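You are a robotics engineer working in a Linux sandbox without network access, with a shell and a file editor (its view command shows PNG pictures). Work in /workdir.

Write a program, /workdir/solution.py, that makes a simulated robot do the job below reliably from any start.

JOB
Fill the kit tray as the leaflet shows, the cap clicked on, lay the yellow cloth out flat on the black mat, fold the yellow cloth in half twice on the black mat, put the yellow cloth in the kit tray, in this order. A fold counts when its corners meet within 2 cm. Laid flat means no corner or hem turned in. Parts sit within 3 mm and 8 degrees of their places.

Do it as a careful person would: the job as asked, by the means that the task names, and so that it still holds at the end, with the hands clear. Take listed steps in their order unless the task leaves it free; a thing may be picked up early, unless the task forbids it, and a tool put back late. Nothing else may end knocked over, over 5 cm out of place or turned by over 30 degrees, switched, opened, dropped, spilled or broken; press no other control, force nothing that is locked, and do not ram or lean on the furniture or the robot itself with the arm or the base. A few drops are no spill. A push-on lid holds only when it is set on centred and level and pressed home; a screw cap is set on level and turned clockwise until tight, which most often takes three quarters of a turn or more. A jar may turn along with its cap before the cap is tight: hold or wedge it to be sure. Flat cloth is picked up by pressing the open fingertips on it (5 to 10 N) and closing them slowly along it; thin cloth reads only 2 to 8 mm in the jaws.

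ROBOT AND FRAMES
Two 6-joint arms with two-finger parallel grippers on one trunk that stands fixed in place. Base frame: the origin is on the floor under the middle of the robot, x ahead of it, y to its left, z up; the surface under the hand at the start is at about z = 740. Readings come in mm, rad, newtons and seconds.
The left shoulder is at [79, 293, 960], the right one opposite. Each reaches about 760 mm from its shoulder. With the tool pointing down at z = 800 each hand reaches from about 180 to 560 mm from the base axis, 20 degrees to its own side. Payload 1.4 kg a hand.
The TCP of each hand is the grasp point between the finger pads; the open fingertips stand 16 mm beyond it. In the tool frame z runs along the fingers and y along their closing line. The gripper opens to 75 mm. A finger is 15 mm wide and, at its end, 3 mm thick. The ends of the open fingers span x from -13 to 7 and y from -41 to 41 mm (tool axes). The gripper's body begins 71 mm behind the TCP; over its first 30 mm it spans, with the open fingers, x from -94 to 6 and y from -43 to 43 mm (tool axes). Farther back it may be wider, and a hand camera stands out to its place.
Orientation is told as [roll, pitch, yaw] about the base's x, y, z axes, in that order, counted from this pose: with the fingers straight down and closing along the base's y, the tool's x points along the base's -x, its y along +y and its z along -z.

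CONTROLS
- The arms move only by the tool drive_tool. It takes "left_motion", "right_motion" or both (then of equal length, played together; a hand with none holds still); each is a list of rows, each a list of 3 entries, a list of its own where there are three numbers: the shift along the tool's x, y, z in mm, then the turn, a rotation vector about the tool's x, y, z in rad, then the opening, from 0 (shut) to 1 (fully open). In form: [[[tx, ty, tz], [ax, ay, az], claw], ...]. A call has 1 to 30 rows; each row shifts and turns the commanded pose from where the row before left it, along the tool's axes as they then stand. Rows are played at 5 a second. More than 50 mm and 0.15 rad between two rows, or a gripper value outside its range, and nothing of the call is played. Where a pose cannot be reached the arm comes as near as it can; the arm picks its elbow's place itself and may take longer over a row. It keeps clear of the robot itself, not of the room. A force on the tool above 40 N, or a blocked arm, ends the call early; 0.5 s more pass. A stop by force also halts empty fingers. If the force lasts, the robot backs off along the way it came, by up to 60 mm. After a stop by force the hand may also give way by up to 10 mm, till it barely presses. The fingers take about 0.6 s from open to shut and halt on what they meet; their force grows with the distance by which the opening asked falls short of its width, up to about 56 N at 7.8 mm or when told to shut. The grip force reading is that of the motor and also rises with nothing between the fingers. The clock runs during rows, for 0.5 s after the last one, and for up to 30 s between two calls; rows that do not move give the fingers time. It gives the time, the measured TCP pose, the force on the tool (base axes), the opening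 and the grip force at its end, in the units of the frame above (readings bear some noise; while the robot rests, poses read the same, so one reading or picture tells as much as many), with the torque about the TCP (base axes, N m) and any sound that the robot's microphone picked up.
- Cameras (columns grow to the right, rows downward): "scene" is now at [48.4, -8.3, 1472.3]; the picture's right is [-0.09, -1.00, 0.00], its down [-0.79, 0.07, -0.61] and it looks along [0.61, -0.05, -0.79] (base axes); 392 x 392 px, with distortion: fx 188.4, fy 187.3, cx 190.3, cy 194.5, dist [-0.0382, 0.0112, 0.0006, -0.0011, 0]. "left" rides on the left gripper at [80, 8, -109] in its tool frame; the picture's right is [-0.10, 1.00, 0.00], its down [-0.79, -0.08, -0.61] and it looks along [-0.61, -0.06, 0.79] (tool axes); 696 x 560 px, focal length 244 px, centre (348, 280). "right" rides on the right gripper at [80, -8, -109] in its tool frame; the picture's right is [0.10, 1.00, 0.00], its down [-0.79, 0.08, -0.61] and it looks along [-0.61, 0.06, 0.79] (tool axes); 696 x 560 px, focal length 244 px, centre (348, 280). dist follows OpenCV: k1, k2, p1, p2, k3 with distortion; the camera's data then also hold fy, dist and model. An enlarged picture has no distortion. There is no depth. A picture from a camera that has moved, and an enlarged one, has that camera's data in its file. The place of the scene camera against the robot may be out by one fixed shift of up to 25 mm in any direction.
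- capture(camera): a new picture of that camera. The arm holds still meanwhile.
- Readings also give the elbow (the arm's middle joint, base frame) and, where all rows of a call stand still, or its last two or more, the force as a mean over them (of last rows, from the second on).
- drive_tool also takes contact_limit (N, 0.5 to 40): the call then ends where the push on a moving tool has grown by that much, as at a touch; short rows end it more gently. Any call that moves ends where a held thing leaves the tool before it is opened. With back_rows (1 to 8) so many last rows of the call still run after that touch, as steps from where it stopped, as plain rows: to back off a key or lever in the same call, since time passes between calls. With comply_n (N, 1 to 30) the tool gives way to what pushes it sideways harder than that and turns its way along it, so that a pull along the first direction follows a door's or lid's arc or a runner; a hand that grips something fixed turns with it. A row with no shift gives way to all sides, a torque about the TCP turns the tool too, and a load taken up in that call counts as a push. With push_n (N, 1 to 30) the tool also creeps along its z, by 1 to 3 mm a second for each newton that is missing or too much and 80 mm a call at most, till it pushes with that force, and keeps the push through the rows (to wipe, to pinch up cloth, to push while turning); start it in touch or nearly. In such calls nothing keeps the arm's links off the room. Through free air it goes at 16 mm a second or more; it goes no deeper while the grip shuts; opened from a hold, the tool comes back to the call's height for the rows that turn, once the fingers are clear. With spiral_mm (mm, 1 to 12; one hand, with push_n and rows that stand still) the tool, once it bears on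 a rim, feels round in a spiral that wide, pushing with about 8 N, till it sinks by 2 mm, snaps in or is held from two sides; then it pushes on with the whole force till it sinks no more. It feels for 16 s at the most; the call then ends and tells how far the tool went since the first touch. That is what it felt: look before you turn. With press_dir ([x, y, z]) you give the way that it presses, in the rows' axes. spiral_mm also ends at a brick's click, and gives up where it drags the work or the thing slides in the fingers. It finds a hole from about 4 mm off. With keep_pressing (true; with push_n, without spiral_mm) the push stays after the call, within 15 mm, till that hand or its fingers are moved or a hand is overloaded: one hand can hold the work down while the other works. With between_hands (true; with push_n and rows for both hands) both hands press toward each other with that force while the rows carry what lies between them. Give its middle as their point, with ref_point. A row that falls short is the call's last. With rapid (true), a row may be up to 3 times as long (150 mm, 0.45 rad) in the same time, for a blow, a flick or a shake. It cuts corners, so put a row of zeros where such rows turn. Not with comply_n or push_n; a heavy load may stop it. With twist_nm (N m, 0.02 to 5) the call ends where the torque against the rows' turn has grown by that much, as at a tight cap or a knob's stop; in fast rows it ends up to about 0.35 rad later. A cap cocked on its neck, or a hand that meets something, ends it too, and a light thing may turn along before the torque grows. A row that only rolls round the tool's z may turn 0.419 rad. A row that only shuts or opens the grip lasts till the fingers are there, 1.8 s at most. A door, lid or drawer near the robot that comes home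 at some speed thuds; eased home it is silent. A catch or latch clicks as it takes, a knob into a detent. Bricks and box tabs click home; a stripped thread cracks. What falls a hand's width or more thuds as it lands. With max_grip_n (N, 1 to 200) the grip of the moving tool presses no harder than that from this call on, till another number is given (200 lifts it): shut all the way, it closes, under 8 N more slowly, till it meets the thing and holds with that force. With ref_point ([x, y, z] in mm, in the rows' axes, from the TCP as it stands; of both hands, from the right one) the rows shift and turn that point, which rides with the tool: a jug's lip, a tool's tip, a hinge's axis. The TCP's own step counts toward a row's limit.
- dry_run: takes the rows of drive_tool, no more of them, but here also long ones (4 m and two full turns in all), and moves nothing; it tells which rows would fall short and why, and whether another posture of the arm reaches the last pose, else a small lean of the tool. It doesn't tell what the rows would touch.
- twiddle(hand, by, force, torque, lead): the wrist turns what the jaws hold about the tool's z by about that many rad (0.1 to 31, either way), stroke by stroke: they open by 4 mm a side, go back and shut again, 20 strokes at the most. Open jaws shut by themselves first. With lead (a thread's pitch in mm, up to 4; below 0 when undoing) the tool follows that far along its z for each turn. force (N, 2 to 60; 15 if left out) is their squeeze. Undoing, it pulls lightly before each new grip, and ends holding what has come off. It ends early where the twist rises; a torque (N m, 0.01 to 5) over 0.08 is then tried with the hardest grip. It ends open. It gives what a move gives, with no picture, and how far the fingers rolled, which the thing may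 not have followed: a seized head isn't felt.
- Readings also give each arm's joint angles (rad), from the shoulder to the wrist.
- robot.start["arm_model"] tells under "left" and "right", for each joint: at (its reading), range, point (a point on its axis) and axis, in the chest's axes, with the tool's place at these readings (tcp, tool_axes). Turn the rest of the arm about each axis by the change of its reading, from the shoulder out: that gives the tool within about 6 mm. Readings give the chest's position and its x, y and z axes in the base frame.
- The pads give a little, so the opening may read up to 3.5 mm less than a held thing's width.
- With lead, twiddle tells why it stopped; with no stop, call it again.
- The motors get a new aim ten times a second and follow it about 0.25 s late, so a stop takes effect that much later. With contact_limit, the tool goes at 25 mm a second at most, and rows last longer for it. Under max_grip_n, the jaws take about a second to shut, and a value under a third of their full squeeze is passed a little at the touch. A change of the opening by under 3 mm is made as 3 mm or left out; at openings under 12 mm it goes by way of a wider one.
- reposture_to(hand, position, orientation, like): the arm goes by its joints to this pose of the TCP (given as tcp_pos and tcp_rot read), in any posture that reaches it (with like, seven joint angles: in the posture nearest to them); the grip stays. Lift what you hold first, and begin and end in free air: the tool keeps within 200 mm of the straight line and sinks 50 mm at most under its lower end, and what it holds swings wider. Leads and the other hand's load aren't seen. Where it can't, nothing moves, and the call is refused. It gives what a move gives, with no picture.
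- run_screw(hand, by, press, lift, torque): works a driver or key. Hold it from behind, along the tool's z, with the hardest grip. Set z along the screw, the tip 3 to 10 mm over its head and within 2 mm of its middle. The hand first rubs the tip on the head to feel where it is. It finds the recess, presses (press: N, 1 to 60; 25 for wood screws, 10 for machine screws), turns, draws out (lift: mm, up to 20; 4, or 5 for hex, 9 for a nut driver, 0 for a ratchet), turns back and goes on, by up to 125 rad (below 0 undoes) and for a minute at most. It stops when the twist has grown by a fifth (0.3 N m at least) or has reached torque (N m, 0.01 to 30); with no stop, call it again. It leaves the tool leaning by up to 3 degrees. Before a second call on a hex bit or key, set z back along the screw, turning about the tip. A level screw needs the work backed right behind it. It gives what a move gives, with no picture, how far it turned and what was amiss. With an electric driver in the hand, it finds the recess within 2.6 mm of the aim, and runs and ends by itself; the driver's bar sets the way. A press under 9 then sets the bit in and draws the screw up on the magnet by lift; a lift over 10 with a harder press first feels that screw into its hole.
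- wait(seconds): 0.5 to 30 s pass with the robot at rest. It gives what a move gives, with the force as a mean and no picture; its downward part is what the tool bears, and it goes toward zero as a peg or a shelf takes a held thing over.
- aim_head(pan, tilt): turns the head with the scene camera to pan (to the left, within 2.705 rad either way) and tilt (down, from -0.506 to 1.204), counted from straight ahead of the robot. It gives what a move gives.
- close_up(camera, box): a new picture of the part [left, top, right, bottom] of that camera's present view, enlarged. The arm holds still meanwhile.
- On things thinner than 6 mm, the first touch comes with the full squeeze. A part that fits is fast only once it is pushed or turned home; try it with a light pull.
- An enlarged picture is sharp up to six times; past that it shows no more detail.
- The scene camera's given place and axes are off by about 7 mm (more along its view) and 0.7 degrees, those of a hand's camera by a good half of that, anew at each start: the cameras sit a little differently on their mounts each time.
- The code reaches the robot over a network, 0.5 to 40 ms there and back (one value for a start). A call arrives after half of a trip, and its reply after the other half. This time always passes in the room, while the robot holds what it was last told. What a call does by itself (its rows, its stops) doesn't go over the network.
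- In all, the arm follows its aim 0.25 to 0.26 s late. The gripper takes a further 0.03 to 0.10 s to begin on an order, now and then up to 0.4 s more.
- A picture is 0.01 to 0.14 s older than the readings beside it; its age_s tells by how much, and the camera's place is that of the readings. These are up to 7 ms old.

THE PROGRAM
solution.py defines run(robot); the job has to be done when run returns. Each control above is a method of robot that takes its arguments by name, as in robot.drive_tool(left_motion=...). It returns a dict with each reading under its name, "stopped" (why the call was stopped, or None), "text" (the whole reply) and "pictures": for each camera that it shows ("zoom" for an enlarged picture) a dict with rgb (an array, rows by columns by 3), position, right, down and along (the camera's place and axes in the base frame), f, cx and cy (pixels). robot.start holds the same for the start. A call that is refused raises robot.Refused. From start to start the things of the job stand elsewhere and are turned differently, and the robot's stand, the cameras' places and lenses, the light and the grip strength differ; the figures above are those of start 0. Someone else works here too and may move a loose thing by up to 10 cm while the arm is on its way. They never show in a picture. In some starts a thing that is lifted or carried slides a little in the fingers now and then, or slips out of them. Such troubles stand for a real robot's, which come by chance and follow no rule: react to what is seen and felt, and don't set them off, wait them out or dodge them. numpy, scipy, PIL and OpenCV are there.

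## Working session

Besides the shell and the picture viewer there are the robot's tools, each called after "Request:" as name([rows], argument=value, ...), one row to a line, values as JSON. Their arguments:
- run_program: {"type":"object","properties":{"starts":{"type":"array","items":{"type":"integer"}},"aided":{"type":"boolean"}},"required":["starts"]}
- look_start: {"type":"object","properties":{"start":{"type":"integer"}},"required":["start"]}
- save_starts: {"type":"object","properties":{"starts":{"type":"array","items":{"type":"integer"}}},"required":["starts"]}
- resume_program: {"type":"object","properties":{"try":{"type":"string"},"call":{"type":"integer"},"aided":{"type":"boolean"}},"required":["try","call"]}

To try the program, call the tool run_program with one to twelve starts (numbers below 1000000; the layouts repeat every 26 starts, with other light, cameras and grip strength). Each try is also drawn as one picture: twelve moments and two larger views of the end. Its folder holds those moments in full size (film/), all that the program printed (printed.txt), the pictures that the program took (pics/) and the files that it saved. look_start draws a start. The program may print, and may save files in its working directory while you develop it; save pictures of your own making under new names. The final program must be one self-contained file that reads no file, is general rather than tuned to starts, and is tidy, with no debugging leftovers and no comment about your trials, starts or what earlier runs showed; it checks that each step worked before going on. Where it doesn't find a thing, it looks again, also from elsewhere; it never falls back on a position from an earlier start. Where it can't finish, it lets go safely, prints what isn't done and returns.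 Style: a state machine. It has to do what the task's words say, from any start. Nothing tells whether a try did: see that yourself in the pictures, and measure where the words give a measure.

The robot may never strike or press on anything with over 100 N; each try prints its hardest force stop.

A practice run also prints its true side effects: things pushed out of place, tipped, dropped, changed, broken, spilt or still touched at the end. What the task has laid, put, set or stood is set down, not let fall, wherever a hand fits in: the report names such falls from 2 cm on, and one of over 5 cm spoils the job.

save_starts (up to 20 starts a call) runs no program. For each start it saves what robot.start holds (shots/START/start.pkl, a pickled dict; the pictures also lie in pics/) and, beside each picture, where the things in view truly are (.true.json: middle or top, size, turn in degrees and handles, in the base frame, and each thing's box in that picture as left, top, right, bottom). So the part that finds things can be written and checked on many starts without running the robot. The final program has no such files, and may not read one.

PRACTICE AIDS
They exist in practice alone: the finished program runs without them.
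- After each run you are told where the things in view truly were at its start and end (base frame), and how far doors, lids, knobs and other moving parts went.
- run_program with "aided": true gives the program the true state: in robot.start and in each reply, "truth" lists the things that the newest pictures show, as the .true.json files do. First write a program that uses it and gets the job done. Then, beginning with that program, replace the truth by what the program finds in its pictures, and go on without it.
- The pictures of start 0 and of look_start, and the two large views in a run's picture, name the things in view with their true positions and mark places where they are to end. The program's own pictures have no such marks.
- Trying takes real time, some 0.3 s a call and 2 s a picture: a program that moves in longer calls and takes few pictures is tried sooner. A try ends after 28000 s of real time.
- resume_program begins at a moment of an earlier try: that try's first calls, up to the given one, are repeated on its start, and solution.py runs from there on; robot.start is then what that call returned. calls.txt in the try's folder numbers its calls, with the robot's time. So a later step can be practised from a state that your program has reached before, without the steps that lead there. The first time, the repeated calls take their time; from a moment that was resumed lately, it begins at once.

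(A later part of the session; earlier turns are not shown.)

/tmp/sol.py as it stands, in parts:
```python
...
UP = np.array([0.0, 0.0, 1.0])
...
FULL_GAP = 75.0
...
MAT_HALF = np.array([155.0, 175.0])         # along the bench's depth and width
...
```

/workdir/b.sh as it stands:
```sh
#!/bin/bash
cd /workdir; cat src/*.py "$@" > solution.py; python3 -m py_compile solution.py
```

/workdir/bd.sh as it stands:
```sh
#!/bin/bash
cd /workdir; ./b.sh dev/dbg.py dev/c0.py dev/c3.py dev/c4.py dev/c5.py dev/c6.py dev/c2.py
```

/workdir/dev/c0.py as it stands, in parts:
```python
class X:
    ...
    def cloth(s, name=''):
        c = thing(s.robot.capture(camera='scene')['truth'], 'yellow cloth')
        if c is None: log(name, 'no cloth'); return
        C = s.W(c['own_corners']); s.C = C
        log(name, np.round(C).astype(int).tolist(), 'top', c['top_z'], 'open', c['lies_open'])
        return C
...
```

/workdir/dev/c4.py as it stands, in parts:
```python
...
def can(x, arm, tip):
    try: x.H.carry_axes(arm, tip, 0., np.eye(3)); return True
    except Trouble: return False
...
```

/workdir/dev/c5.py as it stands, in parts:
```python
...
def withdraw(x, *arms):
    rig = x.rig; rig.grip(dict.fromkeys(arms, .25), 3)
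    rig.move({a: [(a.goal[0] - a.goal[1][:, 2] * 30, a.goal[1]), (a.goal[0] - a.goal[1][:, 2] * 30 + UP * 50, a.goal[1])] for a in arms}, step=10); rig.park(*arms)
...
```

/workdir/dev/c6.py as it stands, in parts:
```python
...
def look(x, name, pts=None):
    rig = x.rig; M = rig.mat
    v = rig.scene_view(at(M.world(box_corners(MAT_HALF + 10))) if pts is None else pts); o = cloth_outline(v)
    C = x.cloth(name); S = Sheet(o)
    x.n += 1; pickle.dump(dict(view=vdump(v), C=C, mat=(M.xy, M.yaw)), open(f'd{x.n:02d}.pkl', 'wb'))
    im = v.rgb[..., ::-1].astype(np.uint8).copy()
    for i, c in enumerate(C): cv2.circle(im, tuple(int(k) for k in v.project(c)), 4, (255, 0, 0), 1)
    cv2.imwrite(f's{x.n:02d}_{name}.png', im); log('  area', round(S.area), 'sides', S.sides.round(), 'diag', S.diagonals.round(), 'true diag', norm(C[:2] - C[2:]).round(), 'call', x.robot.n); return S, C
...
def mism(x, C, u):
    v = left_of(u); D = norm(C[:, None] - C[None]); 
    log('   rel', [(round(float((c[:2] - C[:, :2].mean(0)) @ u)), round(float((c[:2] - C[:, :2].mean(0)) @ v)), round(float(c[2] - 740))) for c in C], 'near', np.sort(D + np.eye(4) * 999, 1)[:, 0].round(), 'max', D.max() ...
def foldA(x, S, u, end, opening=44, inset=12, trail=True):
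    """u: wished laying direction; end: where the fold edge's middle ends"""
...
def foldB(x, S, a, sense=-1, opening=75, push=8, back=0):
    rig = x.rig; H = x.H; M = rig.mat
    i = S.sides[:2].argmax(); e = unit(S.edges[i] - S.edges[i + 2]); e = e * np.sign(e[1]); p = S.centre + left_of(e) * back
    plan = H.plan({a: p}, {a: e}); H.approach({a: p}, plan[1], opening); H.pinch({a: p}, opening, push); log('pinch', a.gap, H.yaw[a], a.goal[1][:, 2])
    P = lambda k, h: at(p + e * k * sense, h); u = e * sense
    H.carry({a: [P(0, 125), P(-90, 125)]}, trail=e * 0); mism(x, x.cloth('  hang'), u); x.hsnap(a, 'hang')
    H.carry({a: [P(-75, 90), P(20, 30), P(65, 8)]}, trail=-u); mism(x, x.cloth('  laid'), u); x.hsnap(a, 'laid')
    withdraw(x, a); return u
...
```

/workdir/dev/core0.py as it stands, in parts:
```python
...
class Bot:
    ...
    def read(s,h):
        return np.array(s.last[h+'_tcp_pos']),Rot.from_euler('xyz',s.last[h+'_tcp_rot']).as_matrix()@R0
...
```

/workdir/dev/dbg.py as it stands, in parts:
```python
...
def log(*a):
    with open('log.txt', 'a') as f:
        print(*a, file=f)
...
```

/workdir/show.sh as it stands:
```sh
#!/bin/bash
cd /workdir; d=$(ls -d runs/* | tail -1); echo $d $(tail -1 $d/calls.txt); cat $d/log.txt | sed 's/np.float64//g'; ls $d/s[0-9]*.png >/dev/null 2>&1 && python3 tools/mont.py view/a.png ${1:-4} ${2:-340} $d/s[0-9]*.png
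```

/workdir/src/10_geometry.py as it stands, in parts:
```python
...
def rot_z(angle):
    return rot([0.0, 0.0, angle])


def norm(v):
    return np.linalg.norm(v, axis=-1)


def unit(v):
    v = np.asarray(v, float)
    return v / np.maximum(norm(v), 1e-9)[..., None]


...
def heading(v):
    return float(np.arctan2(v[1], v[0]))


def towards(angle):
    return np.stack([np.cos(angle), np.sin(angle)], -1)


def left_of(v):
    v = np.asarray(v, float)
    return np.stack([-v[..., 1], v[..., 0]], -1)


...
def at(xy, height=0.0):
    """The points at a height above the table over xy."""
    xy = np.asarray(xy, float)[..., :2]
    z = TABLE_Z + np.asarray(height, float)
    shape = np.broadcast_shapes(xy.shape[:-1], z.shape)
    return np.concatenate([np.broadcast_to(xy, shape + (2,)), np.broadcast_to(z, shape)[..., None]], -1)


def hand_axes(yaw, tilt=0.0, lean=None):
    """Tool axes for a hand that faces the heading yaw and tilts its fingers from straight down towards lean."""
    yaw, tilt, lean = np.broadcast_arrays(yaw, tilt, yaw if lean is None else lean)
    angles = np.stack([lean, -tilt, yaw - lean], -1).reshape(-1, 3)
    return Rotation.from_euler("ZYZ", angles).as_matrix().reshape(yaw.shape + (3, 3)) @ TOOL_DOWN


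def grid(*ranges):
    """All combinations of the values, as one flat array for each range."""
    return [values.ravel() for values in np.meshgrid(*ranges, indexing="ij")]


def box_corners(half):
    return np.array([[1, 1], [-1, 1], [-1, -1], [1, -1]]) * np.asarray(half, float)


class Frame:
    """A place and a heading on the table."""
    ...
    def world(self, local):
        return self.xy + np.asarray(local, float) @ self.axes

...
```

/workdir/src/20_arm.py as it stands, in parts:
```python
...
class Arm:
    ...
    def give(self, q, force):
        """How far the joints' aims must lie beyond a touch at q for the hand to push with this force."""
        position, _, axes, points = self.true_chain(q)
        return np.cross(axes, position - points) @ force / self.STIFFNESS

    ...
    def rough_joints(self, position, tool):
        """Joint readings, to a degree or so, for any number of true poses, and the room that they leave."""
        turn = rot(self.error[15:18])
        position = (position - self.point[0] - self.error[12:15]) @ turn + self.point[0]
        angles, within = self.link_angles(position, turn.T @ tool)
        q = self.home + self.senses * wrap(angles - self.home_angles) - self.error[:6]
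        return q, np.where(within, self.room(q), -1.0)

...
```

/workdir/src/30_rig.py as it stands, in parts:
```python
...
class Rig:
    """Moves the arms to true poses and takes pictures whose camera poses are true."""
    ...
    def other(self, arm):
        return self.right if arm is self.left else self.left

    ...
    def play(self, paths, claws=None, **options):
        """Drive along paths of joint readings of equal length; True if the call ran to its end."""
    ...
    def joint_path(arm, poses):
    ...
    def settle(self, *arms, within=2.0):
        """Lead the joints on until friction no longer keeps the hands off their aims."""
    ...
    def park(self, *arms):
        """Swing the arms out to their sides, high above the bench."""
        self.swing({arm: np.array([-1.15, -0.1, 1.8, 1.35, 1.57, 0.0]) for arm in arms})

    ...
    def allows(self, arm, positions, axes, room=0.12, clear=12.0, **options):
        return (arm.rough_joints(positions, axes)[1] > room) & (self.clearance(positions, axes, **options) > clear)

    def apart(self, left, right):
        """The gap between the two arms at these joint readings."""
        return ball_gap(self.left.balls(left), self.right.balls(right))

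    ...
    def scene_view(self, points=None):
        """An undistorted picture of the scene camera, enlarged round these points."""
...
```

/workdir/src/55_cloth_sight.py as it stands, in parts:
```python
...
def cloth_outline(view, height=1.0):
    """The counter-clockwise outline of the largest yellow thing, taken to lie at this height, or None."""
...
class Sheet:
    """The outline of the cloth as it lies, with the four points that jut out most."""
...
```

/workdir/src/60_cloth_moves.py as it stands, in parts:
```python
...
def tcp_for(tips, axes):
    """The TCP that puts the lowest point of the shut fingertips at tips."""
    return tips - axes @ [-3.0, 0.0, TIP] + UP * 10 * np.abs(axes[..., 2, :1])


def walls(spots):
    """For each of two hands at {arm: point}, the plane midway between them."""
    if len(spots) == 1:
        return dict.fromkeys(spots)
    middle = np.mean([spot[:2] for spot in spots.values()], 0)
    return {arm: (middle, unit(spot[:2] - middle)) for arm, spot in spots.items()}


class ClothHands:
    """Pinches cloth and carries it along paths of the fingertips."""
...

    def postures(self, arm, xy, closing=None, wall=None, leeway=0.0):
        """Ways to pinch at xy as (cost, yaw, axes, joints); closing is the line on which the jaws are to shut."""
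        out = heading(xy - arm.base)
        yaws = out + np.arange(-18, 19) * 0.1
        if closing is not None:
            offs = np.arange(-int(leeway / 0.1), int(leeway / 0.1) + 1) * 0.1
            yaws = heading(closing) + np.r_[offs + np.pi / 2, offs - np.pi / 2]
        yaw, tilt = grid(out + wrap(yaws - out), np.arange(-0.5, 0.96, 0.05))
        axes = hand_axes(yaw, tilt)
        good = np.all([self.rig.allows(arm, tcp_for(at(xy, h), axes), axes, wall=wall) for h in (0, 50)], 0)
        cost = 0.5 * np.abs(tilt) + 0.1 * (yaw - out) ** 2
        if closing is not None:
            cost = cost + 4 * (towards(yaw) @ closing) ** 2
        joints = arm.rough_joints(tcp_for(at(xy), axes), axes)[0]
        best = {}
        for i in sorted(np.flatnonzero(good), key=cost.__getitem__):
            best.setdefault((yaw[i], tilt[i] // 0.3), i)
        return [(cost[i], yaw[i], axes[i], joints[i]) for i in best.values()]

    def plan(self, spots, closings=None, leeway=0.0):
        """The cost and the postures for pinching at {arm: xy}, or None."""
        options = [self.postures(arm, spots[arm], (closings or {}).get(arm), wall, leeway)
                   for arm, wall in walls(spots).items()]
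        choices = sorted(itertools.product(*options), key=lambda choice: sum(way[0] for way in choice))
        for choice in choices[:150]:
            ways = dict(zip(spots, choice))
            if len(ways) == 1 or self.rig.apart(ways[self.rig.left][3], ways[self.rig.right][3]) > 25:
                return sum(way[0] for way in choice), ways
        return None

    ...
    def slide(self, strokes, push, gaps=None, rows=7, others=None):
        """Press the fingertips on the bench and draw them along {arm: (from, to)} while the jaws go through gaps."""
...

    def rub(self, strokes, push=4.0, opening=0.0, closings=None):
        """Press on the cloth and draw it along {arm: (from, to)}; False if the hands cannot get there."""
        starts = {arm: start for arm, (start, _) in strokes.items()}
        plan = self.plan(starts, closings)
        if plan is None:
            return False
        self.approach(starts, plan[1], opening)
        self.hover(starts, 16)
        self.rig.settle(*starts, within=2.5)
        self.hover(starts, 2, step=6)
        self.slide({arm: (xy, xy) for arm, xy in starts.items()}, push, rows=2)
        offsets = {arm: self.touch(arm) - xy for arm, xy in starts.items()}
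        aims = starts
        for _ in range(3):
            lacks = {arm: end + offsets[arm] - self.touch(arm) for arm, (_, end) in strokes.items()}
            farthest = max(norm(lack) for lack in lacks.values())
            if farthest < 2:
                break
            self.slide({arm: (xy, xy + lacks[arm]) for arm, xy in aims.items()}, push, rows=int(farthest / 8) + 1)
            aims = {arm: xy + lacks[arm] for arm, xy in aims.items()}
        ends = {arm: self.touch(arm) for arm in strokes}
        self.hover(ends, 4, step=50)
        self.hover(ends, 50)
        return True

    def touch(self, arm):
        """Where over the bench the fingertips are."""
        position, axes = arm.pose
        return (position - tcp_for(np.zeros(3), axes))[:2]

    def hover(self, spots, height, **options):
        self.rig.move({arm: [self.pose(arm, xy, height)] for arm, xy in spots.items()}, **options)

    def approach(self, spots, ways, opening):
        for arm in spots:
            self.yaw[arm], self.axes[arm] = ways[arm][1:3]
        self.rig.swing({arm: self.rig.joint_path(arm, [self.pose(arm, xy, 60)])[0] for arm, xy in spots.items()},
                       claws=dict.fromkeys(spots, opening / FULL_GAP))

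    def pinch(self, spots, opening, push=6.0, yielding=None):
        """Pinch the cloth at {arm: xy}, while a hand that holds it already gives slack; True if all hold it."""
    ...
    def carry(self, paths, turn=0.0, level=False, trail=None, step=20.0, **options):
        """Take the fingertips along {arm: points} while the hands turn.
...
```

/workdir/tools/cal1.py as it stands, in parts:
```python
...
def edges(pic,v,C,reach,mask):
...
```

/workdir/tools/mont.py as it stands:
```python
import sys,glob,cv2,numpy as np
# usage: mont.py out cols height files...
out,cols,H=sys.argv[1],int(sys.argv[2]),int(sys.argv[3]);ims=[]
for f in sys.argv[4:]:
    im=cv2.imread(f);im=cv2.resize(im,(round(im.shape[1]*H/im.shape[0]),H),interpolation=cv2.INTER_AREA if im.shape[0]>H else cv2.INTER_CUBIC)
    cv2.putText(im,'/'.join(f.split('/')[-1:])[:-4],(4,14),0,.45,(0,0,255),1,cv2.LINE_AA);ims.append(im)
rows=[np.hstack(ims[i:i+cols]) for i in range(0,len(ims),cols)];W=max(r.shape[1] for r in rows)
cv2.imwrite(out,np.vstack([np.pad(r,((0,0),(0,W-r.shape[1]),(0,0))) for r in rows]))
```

Request:
resume_program(try="runs/048_start14", call=361, aided=true)

```text
start 14: the program ran to its end; ended at 681 s after 49 calls; force stops 0; side effects: none; picture: runs/051_start14/film.png
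truly, at the start (base frame, mm): screen spray middle [640.0, -219.0, 784.0], turned -47.0 degrees; dust brush middle [585.0, -173.0, 776.0], turned 101.0 degrees; swab tube middle [591.0, -88.0, 773.0], turned 122.0 degrees; spray cap middle [489.0, -113.0, 753.0], turned 57.0 degrees; yellow cloth middle [362.0, 198.0, 759.0], its own corners [[320.0, 298.0, 741.0], [368.0, 220.0, 741.0], [449.0, 172.0, 757.0], [278.0, 156.0, 741.0]], 30% lying open; black mat top [422.0, -135.0, 740.0], turned -90.0 degrees; kit tray top [545.0, 154.0, 744.0], turned -90.0 degrees; kit tray middle [545.0, 185.0, 755.0], turned -90.0 degrees; thumb nut middle [555.0, -355.0, 745.0], turned -90.0 degrees; thumb nut middle [607.0, -355.0, 745.0], turned -90.0 degrees; face plate middle [635.0, -470.0, 755.0], turned -90.0 degrees; panel rest middle [635.0, -470.0, 746.0], turned -90.0 degrees
truly, at the end (base frame, mm): screen spray middle [370.0, -478.0, 784.0], turned -85.0 degrees; dust brush middle [298.0, -479.0, 776.0], turned 49.0 degrees; swab tube middle [359.0, -549.0, 773.0], turned 61.0 degrees; spray cap middle [300.0, -551.0, 753.0], turned -3.0 degrees; yellow cloth middle [422.0, -143.0, 742.0], its own corners [[537.0, -277.0, 741.0], [291.0, -261.0, 742.0], [304.0, -12.0, 741.0], [549.0, -31.0, 752.0]], 98% lying open; black mat top [422.0, -135.0, 740.0], turned -90.0 degrees; kit tray top [553.0, 162.0, 744.0], turned -89.0 degrees
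```

```bash
cd /workdir; ./show.sh 5 260
```

```text
runs/051_start14 410 681.0 s close_up
flat [[535, -254, 741], [289, -237, 741], [302, 11, 741], [547, -8, 752]] top 752.0 open 0.98
  area 65227 sides [244. 251. 248. 252.] diag [353. 351.] true diag [353. 345.] call 3
pat [[535, -254, 741], [289, -238, 742], [302, 11, 741], [547, -8, 752]] top 752.0 open 0.98
  area 65176 sides [250. 249. 247. 250.] diag [352. 352.] true diag [353. 346.] call 26
pat [[535, -254, 741], [289, -238, 742], [302, 11, 741], [547, -8, 752]] top 752.0 open 0.98
  area 65219 sides [247. 250. 248. 252.] diag [353. 352.] true diag [353. 346.] call 47
```

View /workdir/view/a.png

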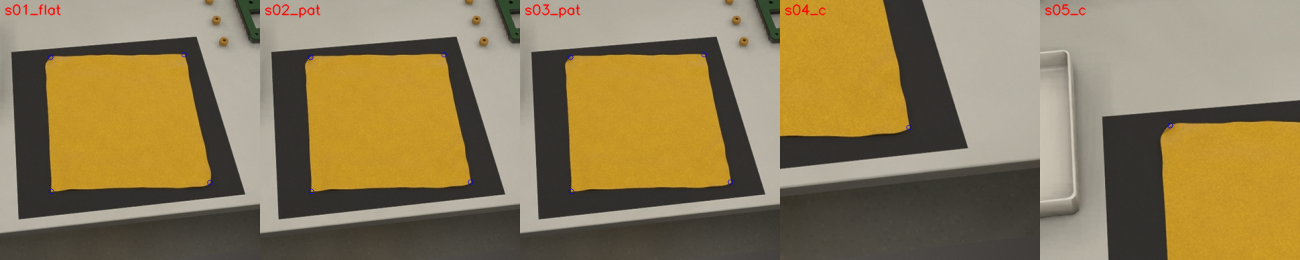

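```bash
cd /workdir; python3 - <<'P'
s=open('src/60_cloth_moves.py').read()
s=s.replace('''    def touch(self, arm):''','''    def swivel(self, start, end, turn):
        """Press one open hand on the cloth at start and slide it to end while it turns; False if no hand can."""
        shares = np.linspace(0, 1, int(max(norm(end - start) / 15, abs(turn) / 0.09)) + 2)
        points, best = start + (end - start) * shares[:, None], (np.inf,)
        for arm in self.rig.arms:
            swing, tilt = grid(np.arange(-18, 19) * 0.1, np.arange(-0.4, 0.96, 0.1))
            axes = hand_axes((heading(points.mean(0) - arm.base) + swing)[:, None] + turn * (shares - 0.5), tilt[:, None])
            good = np.all([self.rig.allows(arm, tcp_for(at(points, h), axes), axes) for h in (0, 60)], (0, 2))
            cost = np.where(good, np.abs(tilt) + 0.2 * swing ** 2 + norm(points - arm.base).mean() / 1000, np.inf)
            best = min(best, (cost.min(), arm, axes[cost.argmin()]), key=lambda choice: choice[0])
        if best[0] == np.inf:
            return False
        _, arm, axes = best
        self.rig.park(self.rig.other(arm))
        self.approach({arm: start}, {arm: (0, 0, axes[0])}, FULL_GAP)
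        self.hover({arm: start}, 16)
        self.hover({arm: start}, 2, step=6)
        touches = self.rig.joint_path(arm, zip(tcp_for(at(points, 2), axes), axes))
        self.rig.play({arm: [q + arm.give(q, -UP * 5) for q in touches[:1] * 2 + touches + touches[-1:]]})
        self.axes[arm] = axes[-1]
        self.hover({arm: self.touch(arm)}, 5, step=50)
        self.hover({arm: end}, 60)
        return True

    def touch(self, arm):''')
open('src/60_cloth_moves.py','w').write(s)
P
cat > dev/c2.py <<'P'
@guard
def run(robot):
    x = X(robot, '/workdir/runs/009_start14/state.pkl'); rig = x.rig; l, r = rig.arms; H = x.H; M = rig.mat
    S, C = look(x, 'flat'); u = -M.axes[0]
    log(H.swivel(S.centre, M.xy, np.pi / 2)); rig.park(l, r); S, C = look(x, 'turned')
    foldA(x, S, u, M.world([-60, 0])); S, C = look(x, 'f1'); mism(x, C, u)
    log(H.swivel(S.centre, M.xy, np.pi / 2)); rig.park(l, r); S, C = look(x, 'turned'); mism(x, C, u)
    foldA(x, S, u, M.world([-60, 0]), 70); S, C = look(x, 'f2'); mism(x, C, u)
P
./bd.sh
```

```text
(no output)
```

Request:
resume_program(try="runs/051_start14", call=408, aided=true)

```text
start 14: the program ran to its end; ended at 703 s after 15 calls; force stops 0; side effects: none; picture: runs/052_start14/film.png
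truly, at the start (base frame, mm): screen spray middle [640.0, -219.0, 784.0], turned -47.0 degrees; dust brush middle [585.0, -173.0, 776.0], turned 101.0 degrees; swab tube middle [591.0, -88.0, 773.0], turned 122.0 degrees; spray cap middle [489.0, -113.0, 753.0], turned 57.0 degrees; yellow cloth middle [362.0, 198.0, 759.0], its own corners [[320.0, 298.0, 741.0], [368.0, 220.0, 741.0], [449.0, 172.0, 757.0], [278.0, 156.0, 741.0]], 30% lying open; black mat top [422.0, -135.0, 740.0], turned -90.0 degrees; kit tray top [545.0, 154.0, 744.0], turned -90.0 degrees; kit tray middle [545.0, 185.0, 755.0], turned -90.0 degrees; thumb nut middle [555.0, -355.0, 745.0], turned -90.0 degrees; thumb nut middle [607.0, -355.0, 745.0], turned -90.0 degrees; face plate middle [635.0, -470.0, 755.0], turned -90.0 degrees; panel rest middle [635.0, -470.0, 746.0], turned -90.0 degrees
truly, at the end (base frame, mm): screen spray middle [370.0, -478.0, 784.0], turned -85.0 degrees; dust brush middle [298.0, -479.0, 776.0], turned 49.0 degrees; swab tube middle [359.0, -549.0, 773.0], turned 61.0 degrees; spray cap middle [300.0, -551.0, 753.0], turned -3.0 degrees; yellow cloth middle [418.0, -149.0, 744.0], its own corners [[568.0, -196.0, 741.0], [439.0, -305.0, 742.0], [245.0, -149.0, 741.0], [427.0, 5.0, 752.0]], 83% lying open; black mat top [422.0, -135.0, 740.0], turned -90.0 degrees; kit tray top [553.0, 162.0, 744.0], turned -89.0 degrees
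```

```bash
cd /workdir; ./show.sh 5 260
```

```text
runs/052_start14 423 702.7 s capture
flat [[535, -254, 741], [289, -238, 742], [302, 11, 741], [547, -8, 752]] top 752.0 open 0.98
  area 65216 sides [250. 249. 248. 249.] diag [353. 352.] true diag [353. 346.] call 3
True
turned [[566, -173, 741], [437, -282, 742], [243, -126, 741], [425, 28, 752]] top 780.0 open 0.83
  area 54753 sides [239. 248. 173. 245.] diag [314. 326.] true diag [326. 310.] call 15
plan None
CRASH Traceback (most recent call last):
  File "solution.py", line 1221, in run
    try: fn(robot)
         ~~^^^^^^^
  File "solution.py", line 1581, in run
    foldA(x, S, u, M.world([-60, 0])); S, C = look(x, 'f1'); mism(x, C, u)
    ~~~~~^^^^^^^^^^^^^^^^^^^^^^^^^^^^
  File "solution.py", line 1557, in foldA
    H.approach(spots, plan[1], opening); ok = H.pinch(spots, opening); log('pinch', ok, l.gap, r.gap, [(H.touch(a) - spots[a]).round(1) for a in spots])
                      ~~~~^^^
TypeError: 'NoneType' object is not subscriptable
```

View /workdir/view/a.png

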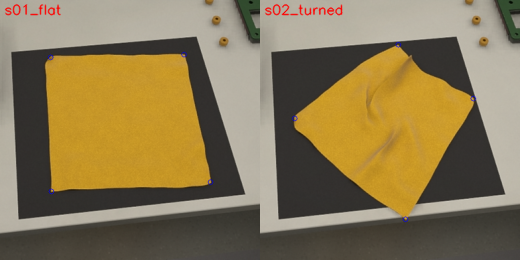

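```bash
cd /workdir; python3 - <<'P'
s=open('src/60_cloth_moves.py').read()
s=s[:s.index("    def swivel(self")]+s[s.index("    def touch(self"):]
open('src/60_cloth_moves.py','w').write(s)
P
cat > dev/c2.py <<'P'
@guard
def run(robot):
    x = X(robot, '/workdir/runs/009_start14/state.pkl'); rig = x.rig; l, r = rig.arms; H = x.H; M = rig.mat
    S, C = look(x, 'f1')
    u = foldB(x, S, r, back=-25); S, C = look(x, 'f2'); mism(x, C, u)
P
./bd.sh
```

```text
(no output)
```

Request:
resume_program(try="runs/050_start14", call=383, aided=true)

```text
start 14: the program ran to its end; ended at 673 s after 21 calls; force stops 0; side effects: none; picture: runs/053_start14/film.png
truly, at the start (base frame, mm): screen spray middle [640.0, -219.0, 784.0], turned -47.0 degrees; dust brush middle [585.0, -173.0, 776.0], turned 101.0 degrees; swab tube middle [591.0, -88.0, 773.0], turned 122.0 degrees; spray cap middle [489.0, -113.0, 753.0], turned 57.0 degrees; yellow cloth middle [362.0, 198.0, 759.0], its own corners [[320.0, 298.0, 741.0], [368.0, 220.0, 741.0], [449.0, 172.0, 757.0], [278.0, 156.0, 741.0]], 30% lying open; black mat top [422.0, -135.0, 740.0], turned -90.0 degrees; kit tray top [545.0, 154.0, 744.0], turned -90.0 degrees; kit tray middle [545.0, 185.0, 755.0], turned -90.0 degrees; thumb nut middle [555.0, -355.0, 745.0], turned -90.0 degrees; thumb nut middle [607.0, -355.0, 745.0], turned -90.0 degrees; face plate middle [635.0, -470.0, 755.0], turned -90.0 degrees; panel rest middle [635.0, -470.0, 746.0], turned -90.0 degrees
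truly, at the end (base frame, mm): screen spray middle [370.0, -478.0, 784.0], turned -85.0 degrees; dust brush middle [298.0, -479.0, 776.0], turned 49.0 degrees; swab tube middle [359.0, -549.0, 773.0], turned 61.0 degrees; spray cap middle [300.0, -551.0, 753.0], turned -3.0 degrees; yellow cloth middle [420.0, -157.0, 747.0], its own corners [[487.0, -107.0, 744.0], [453.0, -105.0, 742.0], [488.0, -108.0, 745.0], [474.0, -110.0, 761.0]], 26% lying open; black mat top [422.0, -135.0, 740.0], turned -90.0 degrees; kit tray top [553.0, 162.0, 744.0], turned -89.0 degrees
```

```bash
cd /workdir; ./show.sh 4 330
```

```text
runs/053_start14 404 673.0 s capture
f1 [[471, -238, 753], [463, -236, 749], [474, 13, 741], [464, 11, 754]] top 754.0 open 0.51
  area 33497 sides [252. 132. 255. 125.] diag [288. 280.] true diag [251. 247.] call 3
pinch 3.1 0.014589289765045532 [-0. -0. -1.]
  hang [[484, -35, 768], [466, -18, 753], [483, -16, 774], [471, 4, 780]] top 892.0 open 0.11
   rel [(19, 8, 28), (2, -10, 13), (0, 7, 34), (-20, -5, 40)] near [20. 27. 20. 24.] max 43.0
  laid [[485, -85, 742], [451, -83, 742], [485, -86, 745], [472, -88, 761]] top 773.0 open 0.25
   rel [(0, 12, 2), (-3, -22, 2), (1, 12, 5), (2, -1, 21)] near [ 3. 29.  3. 21.] max 34.0
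f2 [[485, -84, 744], [451, -82, 742], [486, -85, 745], [472, -87, 761]] top 764.0 open 0.26
  area 16761 sides [123. 133. 115. 127.] diag [178. 174.] true diag [ 2. 29.] call 21
   rel [(0, 12, 4), (-3, -22, 2), (1, 12, 5), (2, -2, 21)] near [ 2. 29.  2. 21.] max 35.0
```

View /workdir/view/a.png

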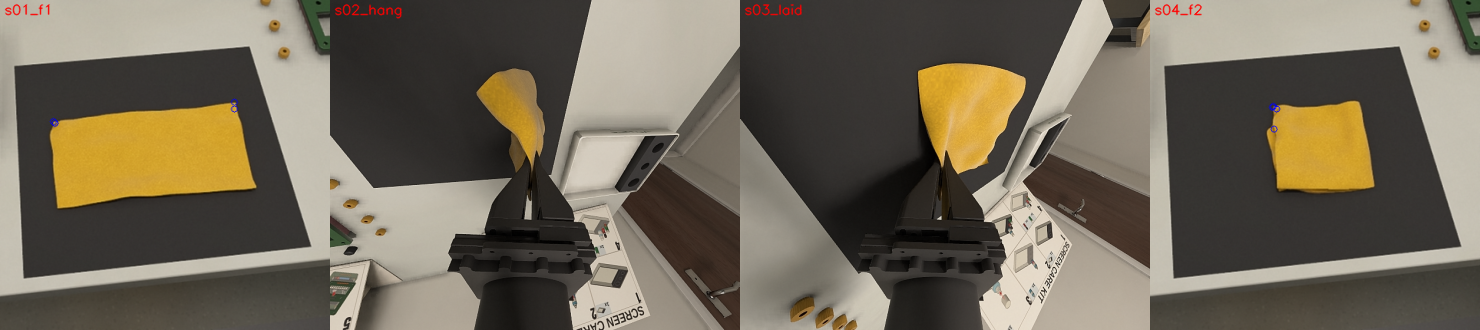

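```bash
cd /workdir; mkdir -p off; cat > off/base.py <<'P'
import glob, pickle, json, sys
for f in sorted(glob.glob('/workdir/src/*.py')): exec(compile(open(f).read(), f, 'exec'))
exec(open('/workdir/dev/dbg.py').read())
class Fake:
    def __init__(s, n): s.start = pickle.load(open(f'/workdir/shots/{n}/start.pkl', 'rb'))
def truth_of(n):
    d = json.load(open(f'/workdir/shots/{n}/pics/000_scene.true.json')); return d if isinstance(d, list) else d.get('things', d)
def off_rig(n):
    rig = Rig(Fake(n)); T = truth_of(n); m = [t for t in T if t['name'] == 'black mat'][0]
    rig.mat = Frame(m['top'][:2], np.radians(m['yaw'] + 90)); return rig, T
LAYOUTS = [0, 1, 4, 7, 8, 15, 17, 20, 23, 3, 13, 16, 24]
P
cat > off/feas.py <<'P'
exec(open('/workdir/off/base.py').read())
def best(rig, H, spots, closing):
    opts = []
    for arm, xy in spots.items():
        yaw, tilt = grid(heading(closing) + np.array([1, -1]) * np.pi / 2, np.arange(-.5, .96, .1)); axes = hand_axes(yaw, tilt)
        good = np.all([rig.allows(arm, tcp_for(at(xy, h), axes), axes) for h in (0, 50)], 0)
        q = arm.rough_joints(tcp_for(at(xy), axes), axes)[0]
        opts.append([(abs(tilt[i]), q[i]) for i in np.flatnonzero(good)])
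    for a, b in sorted(itertools.product(*opts), key=lambda c: c[0][0] + c[1][0]):
        if rig.apart(a[1], b[1]) > 22: return a[0] + b[0]
for n in LAYOUTS:
    rig, T = off_rig(n); H = ClothHands(rig); l, r = rig.arms
    print(n, rig.mat.xy, round(np.degrees(rig.mat.yaw)))
    for span in (226, 100):
        row = []
        for w in range(-15, 200, 15):
            d = towards(np.radians(w)); c = best(rig, H, {l: rig.mat.xy + d * span / 2, r: rig.mat.xy - d * span / 2}, left_of(d))
            row.append(' -- ' if c is None else f'{c:4.1f}')
        print('  ', span, ' '.join(row))
print('       ', ' '.join(f'{w:4d}' for w in range(-15, 200, 15)))
P
python3 off/feas.py
```

```text
0 [ 422. -135.] 0
   226  --   --   --   --   --   --   0.0  0.1  0.1  0.1  0.2  0.2  0.1  0.4  0.8
   100  --   --   --   --   --   0.9  0.9  0.9  1.0  1.0  1.0  1.0  --   --   -- 
1 [372.  65.] 0
   226  --   --   --   --   0.1  0.1  0.1  0.1  0.1  0.1  0.1  --   --   --   -- 
   100  --   --   --   1.0  1.0  1.0  1.0  0.9  0.9  1.0  1.0  --   --   --   -- 
4 [422. 115.] 0
   226  0.7  --   0.3  0.2  0.2  0.1  0.1  0.1  0.0  0.1  --   --   --   --   -- 
   100  --   --   --   --   1.0  1.0  1.0  0.9  0.9  0.9  --   --   --   --   -- 
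7 [ 372. -185.] 0
   226  --   --   --   --   --   0.1  0.1  0.1  0.1  0.2  0.2  --   --   --   -- 
   100  --   --   --   --   --   0.9  0.9  0.9  1.0  1.0  1.0  1.0  --   --   -- 
8 [ 422. -235.] 0
   226  --   --   --   --   --   --   0.6  0.4  0.3  0.2  0.2  0.3  --   --   -- 
   100  --   --   --   --   --   --   --   1.0  1.0  1.0  1.0  1.0  --   --   -- 
15 [372. -85.] 0
   226  --   --   --   --   0.1  0.1  0.1  0.1  0.1  0.1  0.1  --   --   --   -- 
   100  --   --   --   --   1.0  0.9  0.9  0.9  1.0  1.0  1.0  1.0  --   --   -- 
17 [372. 215.] 0
   226  --   --   --   --   0.2  0.2  0.1  0.1  0.2  0.4  --   --   --   --   -- 
   100  --   --   --   1.0  1.0  1.0  1.0  0.9  0.9  0.9  --   --   --   --   -- 
20 [472. -85.] 0
   226  --   --   --   --   --   --   0.1  0.1  0.1  0.1  0.3  0.7  0.7  0.8  0.8
   100  --   --   --   --   --   --   0.9  0.9  0.9  1.0  --   --   --   --   -- 
23 [ 472. -185.] 0
   226  --   --   --   --   --   --   0.5  0.4  0.3  0.2  0.2  0.3  0.5  0.8  -- 
   100  --   --   --   --   --   --   --   1.0  1.0  1.0  --   --   --   --   -- 
3 [ 344. -182.] -45
   226  --   --   --   --   --   0.1  0.1  0.1  0.1  0.1  0.3  --   --   --   -- 
   100  --   --   --   --   --   0.9  0.9  0.9  1.0  1.0  1.0  --   --   --   -- 
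13 [ 344. -111.] -45
   226  --   --   --   --   0.1  0.1  0.1  0.1  0.1  0.1  0.3  --   --   --   -- 
   100  --   --   --   --   1.0  0.9  1.0  0.9  1.0  1.0  1.0  --   --   --   -- 
16 [ 309. -146.] -45
   226  --   --   --   --   --   0.1  0.1  0.1  0.1  0.1  --   --   --   --   -- 
   100  --   --   --   --   --   0.9  0.9  0.9  1.0  1.0  --   --   --   --   -- 
24 [ 380. -146.] -45
   226  --   --   --   --   --   0.1  0.1  0.1  0.1  0.1  0.2  --   --   --   -- 
   100  --   --   --   --   --   0.9  0.9  0.9  0.9  1.0  1.0  1.0  --   --   -- 
         -15    0   15   30   45   60   75   90  105  120  135  150  165  180  195
```

```bash
cd /workdir; python3 - <<'P'
s=open('src/60_cloth_moves.py').read()
old=s[s.index("    def rub(self"):s.index("    def touch(self")]
new='''    def shove_plan(self, tracks, turn):
        """The cost and the hands' axes for drawing shut fingertips along {arm: points} while they turn, or None."""
        options = []
        for arm, points in tracks.items():
            out = np.arctan2(*(points - arm.base).T[::-1])
            swing, tilt = grid(np.arange(-6, 7) * 0.3, np.arange(0, 0.91, 0.15))
            axes = hand_axes(out.mean() + swing[:, None] + turn * np.linspace(-0.5, 0.5, len(points)), tilt[:, None], out)
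            good = np.all([self.rig.allows(arm, tcp_for(at(points, h), axes), axes) for h in (0, 60)], (0, 2))
            joints = arm.rough_joints(tcp_for(at(points), axes), axes)[0]
            options.append([(0.5 * tilt[i] + 0.1 * swing[i] ** 2, axes[i], joints[i]) for i in np.flatnonzero(good)])
        for choice in sorted(itertools.product(*options), key=lambda choice: sum(way[0] for way in choice))[:200]:
            joints = {arm: way[2] for arm, way in zip(tracks, choice)}
            if len(tracks) == 1 or all(self.rig.apart(joints[self.rig.left][i], joints[self.rig.right][i]) > 25
                                       for i in (0, len(points) // 2, -1)):
                return sum(way[0] for way in choice), {arm: way[1] for arm, way in zip(tracks, choice)}
        return None

    def shove(self, tracks, axes, push=4.0):
        """Press shut fingertips on the cloth and draw it along {arm: points}."""
        rig, starts = self.rig, {arm: points[0] for arm, points in tracks.items()}
        self.approach(starts, {arm: (0, 0, axes[arm][0]) for arm in tracks}, 0)
        self.hover(starts, 16)
        rig.settle(*starts, within=2.5)
        self.hover(starts, 2, step=6)
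        self.slide({arm: (xy, xy) for arm, xy in starts.items()}, push, rows=1)
        aims = {arm: points[-1] for arm, points in tracks.items()}
        ends = {arm: aims[arm] + self.touch(arm) - starts[arm] for arm in tracks}
        touches = {arm: rig.joint_path(arm, zip(tcp_for(at(tracks[arm], 2), axes[arm]), axes[arm])) for arm in tracks}
        rig.play({arm: [q + arm.give(q, -UP * push) for q in touches[arm]] for arm in tracks})
        self.axes = {arm: axes[arm][-1] for arm in tracks}
        for _ in range(3):
            strokes = {arm: (xy, xy + ends[arm] - self.touch(arm)) for arm, xy in aims.items()}
            if max(norm(end - start) for start, end in strokes.values()) < 2:
                break
            self.slide(strokes, push, rows=1)
            aims = {arm: end for arm, (_, end) in strokes.items()}
        ends = {arm: self.touch(arm) for arm in tracks}
        self.hover(ends, 4, step=50)
        self.hover(ends, 50)

'''
s=s.replace(old,new)
s=s.replace('''        for choice in choices[:150]:''','''        for choice in choices[:400]:''')
s=s.replace('''        options = [self.postures(arm, spots[arm], (closings or {}).get(arm), wall, leeway)
                   for arm, wall in walls(spots).items()]''','''        options = [self.postures(arm, xy, (closings or {}).get(arm), leeway) for arm, xy in spots.items()]''').replace("closing=None, wall=None, leeway=0.0","closing=None, leeway=0.0").replace("axes, wall=wall) for h in (0, 50)]","axes) for h in (0, 50)]").replace("tilt[i] // 0.3","round(tilt[i] / 0.1)")
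open('src/60_cloth_moves.py','w').write(s)
P
cat >> dev/c6.py <<'P'
def turn_cloth(x, spots, centre, to, turn):
    H = x.H; n = int(max(abs(turn) / .09, norm(to - centre) / 12)) + 2; sh = np.linspace(0, 1, n)
    tracks = {a: np.array([centre + (to - centre) * s + rot_z(turn * s)[:2, :2] @ (p - centre) * (1 + .02 * min(4 * s, 1)) for s in sh]) for a, p in spots.items()}
    plan = H.shove_plan(tracks, turn); log('shove', plan and plan[0]); H.shove(tracks, plan[1])
P
cat > dev/c2.py <<'P'
@guard
def run(robot):
    x = X(robot, '/workdir/runs/009_start14/state.pkl'); rig = x.rig; l, r = rig.arms; H = x.H; M = rig.mat
    S, C = look(x, 'f1'); u = -M.axes[0]
    i = S.sides[:2].argmax(); e = unit(S.edges[i] - S.edges[i + 2]); e = e * np.sign(e[1])
    turn_cloth(x, {a: S.centre + e * a.side * 95 for a in (l, r)}, S.centre, M.xy, np.pi / 2); rig.park(l, r)
    S, C = look(x, 'turned'); mism(x, C, u)
    foldA(x, S, u, M.world([-60, 0]), 70); S, C = look(x, 'f2'); mism(x, C, u)
P
./bd.sh
```

```text
(no output)
```

Request:
resume_program(try="runs/050_start14", call=383, aided=true)

```text
start 14: the program ran to its end; ended at 716 s after 38 calls; force stops 0; side effects: none; picture: runs/054_start14/film.png
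truly, at the start (base frame, mm): screen spray middle [640.0, -219.0, 784.0], turned -47.0 degrees; dust brush middle [585.0, -173.0, 776.0], turned 101.0 degrees; swab tube middle [591.0, -88.0, 773.0], turned 122.0 degrees; spray cap middle [489.0, -113.0, 753.0], turned 57.0 degrees; yellow cloth middle [362.0, 198.0, 759.0], its own corners [[320.0, 298.0, 741.0], [368.0, 220.0, 741.0], [449.0, 172.0, 757.0], [278.0, 156.0, 741.0]], 30% lying open; black mat top [422.0, -135.0, 740.0], turned -90.0 degrees; kit tray top [545.0, 154.0, 744.0], turned -90.0 degrees; kit tray middle [545.0, 185.0, 755.0], turned -90.0 degrees; thumb nut middle [555.0, -355.0, 745.0], turned -90.0 degrees; thumb nut middle [607.0, -355.0, 745.0], turned -90.0 degrees; face plate middle [635.0, -470.0, 755.0], turned -90.0 degrees; panel rest middle [635.0, -470.0, 746.0], turned -90.0 degrees
truly, at the end (base frame, mm): screen spray middle [370.0, -478.0, 784.0], turned -85.0 degrees; dust brush middle [298.0, -479.0, 776.0], turned 49.0 degrees; swab tube middle [359.0, -549.0, 773.0], turned 61.0 degrees; spray cap middle [300.0, -551.0, 753.0], turned -3.0 degrees; yellow cloth middle [403.0, -136.0, 749.0], its own corners [[459.0, -67.0, 741.0], [478.0, -103.0, 748.0], [446.0, -88.0, 743.0], [427.0, -93.0, 741.0]], 27% lying open; black mat top [422.0, -135.0, 740.0], turned -90.0 degrees; kit tray top [553.0, 162.0, 744.0], turned -89.0 degrees
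```

```bash
cd /workdir; ./show.sh 4 330
```

```text
runs/054_start14 421 716.1 s capture
f1 [[471, -238, 753], [463, -236, 749], [474, 13, 741], [464, 11, 754]] top 754.0 open 0.51
  area 33497 sides [252. 132. 255. 125.] diag [289. 280.] true diag [251. 247.] call 3
shove 0.186
turned [[545, -53, 753], [544, -61, 749], [295, -50, 741], [297, -61, 755]] top 755.0 open 0.51
  area 33894 sides [125. 260. 126. 260.] diag [284. 293.] true diag [250. 247.] call 18
   rel [(-125, -3, 13), (-124, 5, 9), (125, -6, 1), (123, 5, 15)] near [ 9.  9. 18. 18.] max 250.0
plan ((0.7), array([-1.63,  1.51]), -0.059735626421785044)
pinch True 5.1 3.0 [array([-0.8, -3.8]), array([-2.3,  3.6])]
  hang [[539, -38, 798], [541, -78, 778], [518, -83, 774], [508, -68, 796]] top 911.0 open 0.11
   rel [(-12, -29, 58), (-14, 11, 38), (8, 16, 34), (18, 1, 56)] near [43. 24. 24. 28.] max 55.0
  laid [[455, -44, 741], [475, -82, 749], [443, -66, 745], [425, -71, 741]] top 773.0 open 0.25
   rel [(-6, -22, 1), (-26, 16, 9), (6, 0, 5), (24, 5, 1)] near [25. 36. 19. 19.] max 52.0
[array([ 0.52, -0.5 , -0.69]), array([ 0.35,  0.64, -0.68])]
f2 [[457, -44, 741], [476, -80, 748], [444, -65, 743], [425, -70, 741]] top 769.0 open 0.27
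  area 16961 sides [107. 122. 112. 132.] diag [159. 175.] true diag [25. 52.] call 38
   rel [(-6, -21, 1), (-26, 15, 8), (6, 0, 3), (26, 5, 1)] near [25. 36. 20. 20.] max 52.0
```

View /workdir/view/a.png

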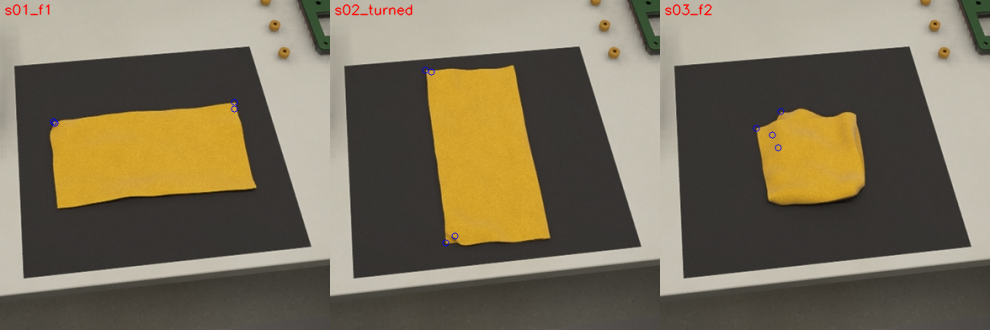

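```bash
cd /workdir; cat >> dev/c6.py <<'P'
def nextp():
    L = open('/workdir/dev/queue.txt').read().strip().split('\n'); open('/workdir/dev/queue.txt', 'w').write('\n'.join(L[1:])); log('PARAMS', L[0]); return eval('dict(' + L[0] + ')')
def foldB(x, S, a, sense=-1, opening=75, push=8, back=0):
    rig = x.rig; H = x.H; M = rig.mat
    i = S.sides[:2].argmax(); e = unit(S.edges[i] - S.edges[i + 2]); e = e * np.sign(e[1]); p = S.centre + left_of(e) * back
    plan = H.plan({a: p}, {a: e}); H.approach({a: p}, plan[1], opening); H.pinch({a: p}, opening, push); log('pinch', a.gap)
    P = lambda k, h: at(p + e * k * sense, h); u = e * sense
    H.carry({a: [P(0, 125), P(-110, 125)]}, trail=e * 0); mism(x, x.cloth('  hang'), u)
    H.carry({a: [P(-50, 85), P(35, 28), P(70, 8)]}, trail=-u)
    withdraw(x, a); return u
P
cat > dev/c2.py <<'P'
@guard
def run(robot):
    x = X(robot, '/workdir/runs/009_start14/state.pkl'); rig = x.rig; l, r = rig.arms; H = x.H; M = rig.mat
    S = Sheet(cloth_outline(rig.scene_view(at(M.world(box_corners(MAT_HALF + 10))))))
    u = foldB(x, S, r, **nextp()); S, C = look(x, 'f2'); mism(x, C, u)
P
cat > dev/queue.txt <<'P'
back=-25, push=16, opening=75
back=-25, push=16, opening=55
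back=-45, push=12, opening=65
back=10, push=16, opening=65
P
cat > last.sh <<'P'
#!/bin/bash
# logs and pictures of the last N runs
cd /workdir; ds=$(ls -d runs/* | tail -$1); for d in $ds; do echo "== $d"; grep -E "${2:-.}" $d/log.txt | sed 's/np.float64//g'; done; python3 tools/mont.py view/a.png ${3:-4} ${4:-300} $(for d in $ds; do ls $d/s[0-9]*.png; done)
P
chmod +x last.sh; ./bd.sh
```

```text
(no output)
```

Request:
resume_program(try="runs/050_start14", call=383, aided=true)

```text
start 14: the program ran to its end; ended at 677 s after 17 calls; force stops 0; side effects: none; picture: runs/055_start14/film.png
truly, at the start (base frame, mm): screen spray middle [640.0, -219.0, 784.0], turned -47.0 degrees; dust brush middle [585.0, -173.0, 776.0], turned 101.0 degrees; swab tube middle [591.0, -88.0, 773.0], turned 122.0 degrees; spray cap middle [489.0, -113.0, 753.0], turned 57.0 degrees; yellow cloth middle [362.0, 198.0, 759.0], its own corners [[320.0, 298.0, 741.0], [368.0, 220.0, 741.0], [449.0, 172.0, 757.0], [278.0, 156.0, 741.0]], 30% lying open; black mat top [422.0, -135.0, 740.0], turned -90.0 degrees; kit tray top [545.0, 154.0, 744.0], turned -90.0 degrees; kit tray middle [545.0, 185.0, 755.0], turned -90.0 degrees; thumb nut middle [555.0, -355.0, 745.0], turned -90.0 degrees; thumb nut middle [607.0, -355.0, 745.0], turned -90.0 degrees; face plate middle [635.0, -470.0, 755.0], turned -90.0 degrees; panel rest middle [635.0, -470.0, 746.0], turned -90.0 degrees
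truly, at the end (base frame, mm): screen spray middle [370.0, -478.0, 784.0], turned -85.0 degrees; dust brush middle [298.0, -479.0, 776.0], turned 49.0 degrees; swab tube middle [359.0, -549.0, 773.0], turned 61.0 degrees; spray cap middle [300.0, -551.0, 753.0], turned -3.0 degrees; yellow cloth middle [419.0, -162.0, 746.0], its own corners [[488.0, -114.0, 744.0], [456.0, -95.0, 741.0], [483.0, -107.0, 744.0], [474.0, -115.0, 759.0]], 27% lying open; black mat top [422.0, -135.0, 740.0], turned -90.0 degrees; kit tray top [553.0, 162.0, 744.0], turned -89.0 degrees
```

Request:
resume_program(try="runs/050_start14", call=383, aided=true)

```text
start 14: the program ran to its end; ended at 678 s after 17 calls; force stops 0; side effects: none; picture: runs/056_start14/film.png
truly, at the start (base frame, mm): screen spray middle [640.0, -219.0, 784.0], turned -47.0 degrees; dust brush middle [585.0, -173.0, 776.0], turned 101.0 degrees; swab tube middle [591.0, -88.0, 773.0], turned 122.0 degrees; spray cap middle [489.0, -113.0, 753.0], turned 57.0 degrees; yellow cloth middle [362.0, 198.0, 759.0], its own corners [[320.0, 298.0, 741.0], [368.0, 220.0, 741.0], [449.0, 172.0, 757.0], [278.0, 156.0, 741.0]], 30% lying open; black mat top [422.0, -135.0, 740.0], turned -90.0 degrees; kit tray top [545.0, 154.0, 744.0], turned -90.0 degrees; kit tray middle [545.0, 185.0, 755.0], turned -90.0 degrees; thumb nut middle [555.0, -355.0, 745.0], turned -90.0 degrees; thumb nut middle [607.0, -355.0, 745.0], turned -90.0 degrees; face plate middle [635.0, -470.0, 755.0], turned -90.0 degrees; panel rest middle [635.0, -470.0, 746.0], turned -90.0 degrees
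truly, at the end (base frame, mm): screen spray middle [370.0, -478.0, 784.0], turned -85.0 degrees; dust brush middle [298.0, -479.0, 776.0], turned 49.0 degrees; swab tube middle [359.0, -549.0, 773.0], turned 61.0 degrees; spray cap middle [300.0, -551.0, 753.0], turned -3.0 degrees; yellow cloth middle [429.0, -151.0, 747.0], its own corners [[502.0, -108.0, 741.0], [455.0, -94.0, 741.0], [510.0, -112.0, 742.0], [485.0, -104.0, 757.0]], 27% lying open; black mat top [422.0, -135.0, 740.0], turned -90.0 degrees; kit tray top [553.0, 162.0, 744.0], turned -89.0 degrees
```

Request:
resume_program(try="runs/050_start14", call=383, aided=true)

```text
start 14: the program ran to its end; ended at 678 s after 17 calls; force stops 0; side effects: none; picture: runs/057_start14/film.png
truly, at the start (base frame, mm): screen spray middle [640.0, -219.0, 784.0], turned -47.0 degrees; dust brush middle [585.0, -173.0, 776.0], turned 101.0 degrees; swab tube middle [591.0, -88.0, 773.0], turned 122.0 degrees; spray cap middle [489.0, -113.0, 753.0], turned 57.0 degrees; yellow cloth middle [362.0, 198.0, 759.0], its own corners [[320.0, 298.0, 741.0], [368.0, 220.0, 741.0], [449.0, 172.0, 757.0], [278.0, 156.0, 741.0]], 30% lying open; black mat top [422.0, -135.0, 740.0], turned -90.0 degrees; kit tray top [545.0, 154.0, 744.0], turned -90.0 degrees; kit tray middle [545.0, 185.0, 755.0], turned -90.0 degrees; thumb nut middle [555.0, -355.0, 745.0], turned -90.0 degrees; thumb nut middle [607.0, -355.0, 745.0], turned -90.0 degrees; face plate middle [635.0, -470.0, 755.0], turned -90.0 degrees; panel rest middle [635.0, -470.0, 746.0], turned -90.0 degrees
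truly, at the end (base frame, mm): screen spray middle [370.0, -478.0, 784.0], turned -85.0 degrees; dust brush middle [298.0, -479.0, 776.0], turned 49.0 degrees; swab tube middle [359.0, -549.0, 773.0], turned 61.0 degrees; spray cap middle [300.0, -551.0, 753.0], turned -3.0 degrees; yellow cloth middle [441.0, -157.0, 752.0], its own corners [[491.0, -124.0, 744.0], [462.0, -239.0, 741.0], [483.0, -61.0, 741.0], [497.0, -109.0, 747.0]], 28% lying open; black mat top [422.0, -135.0, 740.0], turned -90.0 degrees; kit tray top [553.0, 162.0, 744.0], turned -89.0 degrees
```

Request:
resume_program(try="runs/050_start14", call=383, aided=true)

```text
start 14: the program ran to its end; ended at 672 s after 17 calls; force stops 0; side effects: none; picture: runs/058_start14/film.png
truly, at the start (base frame, mm): screen spray middle [640.0, -219.0, 784.0], turned -47.0 degrees; dust brush middle [585.0, -173.0, 776.0], turned 101.0 degrees; swab tube middle [591.0, -88.0, 773.0], turned 122.0 degrees; spray cap middle [489.0, -113.0, 753.0], turned 57.0 degrees; yellow cloth middle [362.0, 198.0, 759.0], its own corners [[320.0, 298.0, 741.0], [368.0, 220.0, 741.0], [449.0, 172.0, 757.0], [278.0, 156.0, 741.0]], 30% lying open; black mat top [422.0, -135.0, 740.0], turned -90.0 degrees; kit tray top [545.0, 154.0, 744.0], turned -90.0 degrees; kit tray middle [545.0, 185.0, 755.0], turned -90.0 degrees; thumb nut middle [555.0, -355.0, 745.0], turned -90.0 degrees; thumb nut middle [607.0, -355.0, 745.0], turned -90.0 degrees; face plate middle [635.0, -470.0, 755.0], turned -90.0 degrees; panel rest middle [635.0, -470.0, 746.0], turned -90.0 degrees
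truly, at the end (base frame, mm): screen spray middle [370.0, -478.0, 784.0], turned -85.0 degrees; dust brush middle [298.0, -479.0, 776.0], turned 49.0 degrees; swab tube middle [359.0, -549.0, 773.0], turned 61.0 degrees; spray cap middle [300.0, -551.0, 753.0], turned -3.0 degrees; yellow cloth middle [404.0, -157.0, 746.0], its own corners [[466.0, -102.0, 744.0], [428.0, -92.0, 745.0], [447.0, -82.0, 743.0], [432.0, -91.0, 765.0]], 28% lying open; black mat top [422.0, -135.0, 740.0], turned -90.0 degrees; kit tray top [553.0, 162.0, 744.0], turned -89.0 degrees
```

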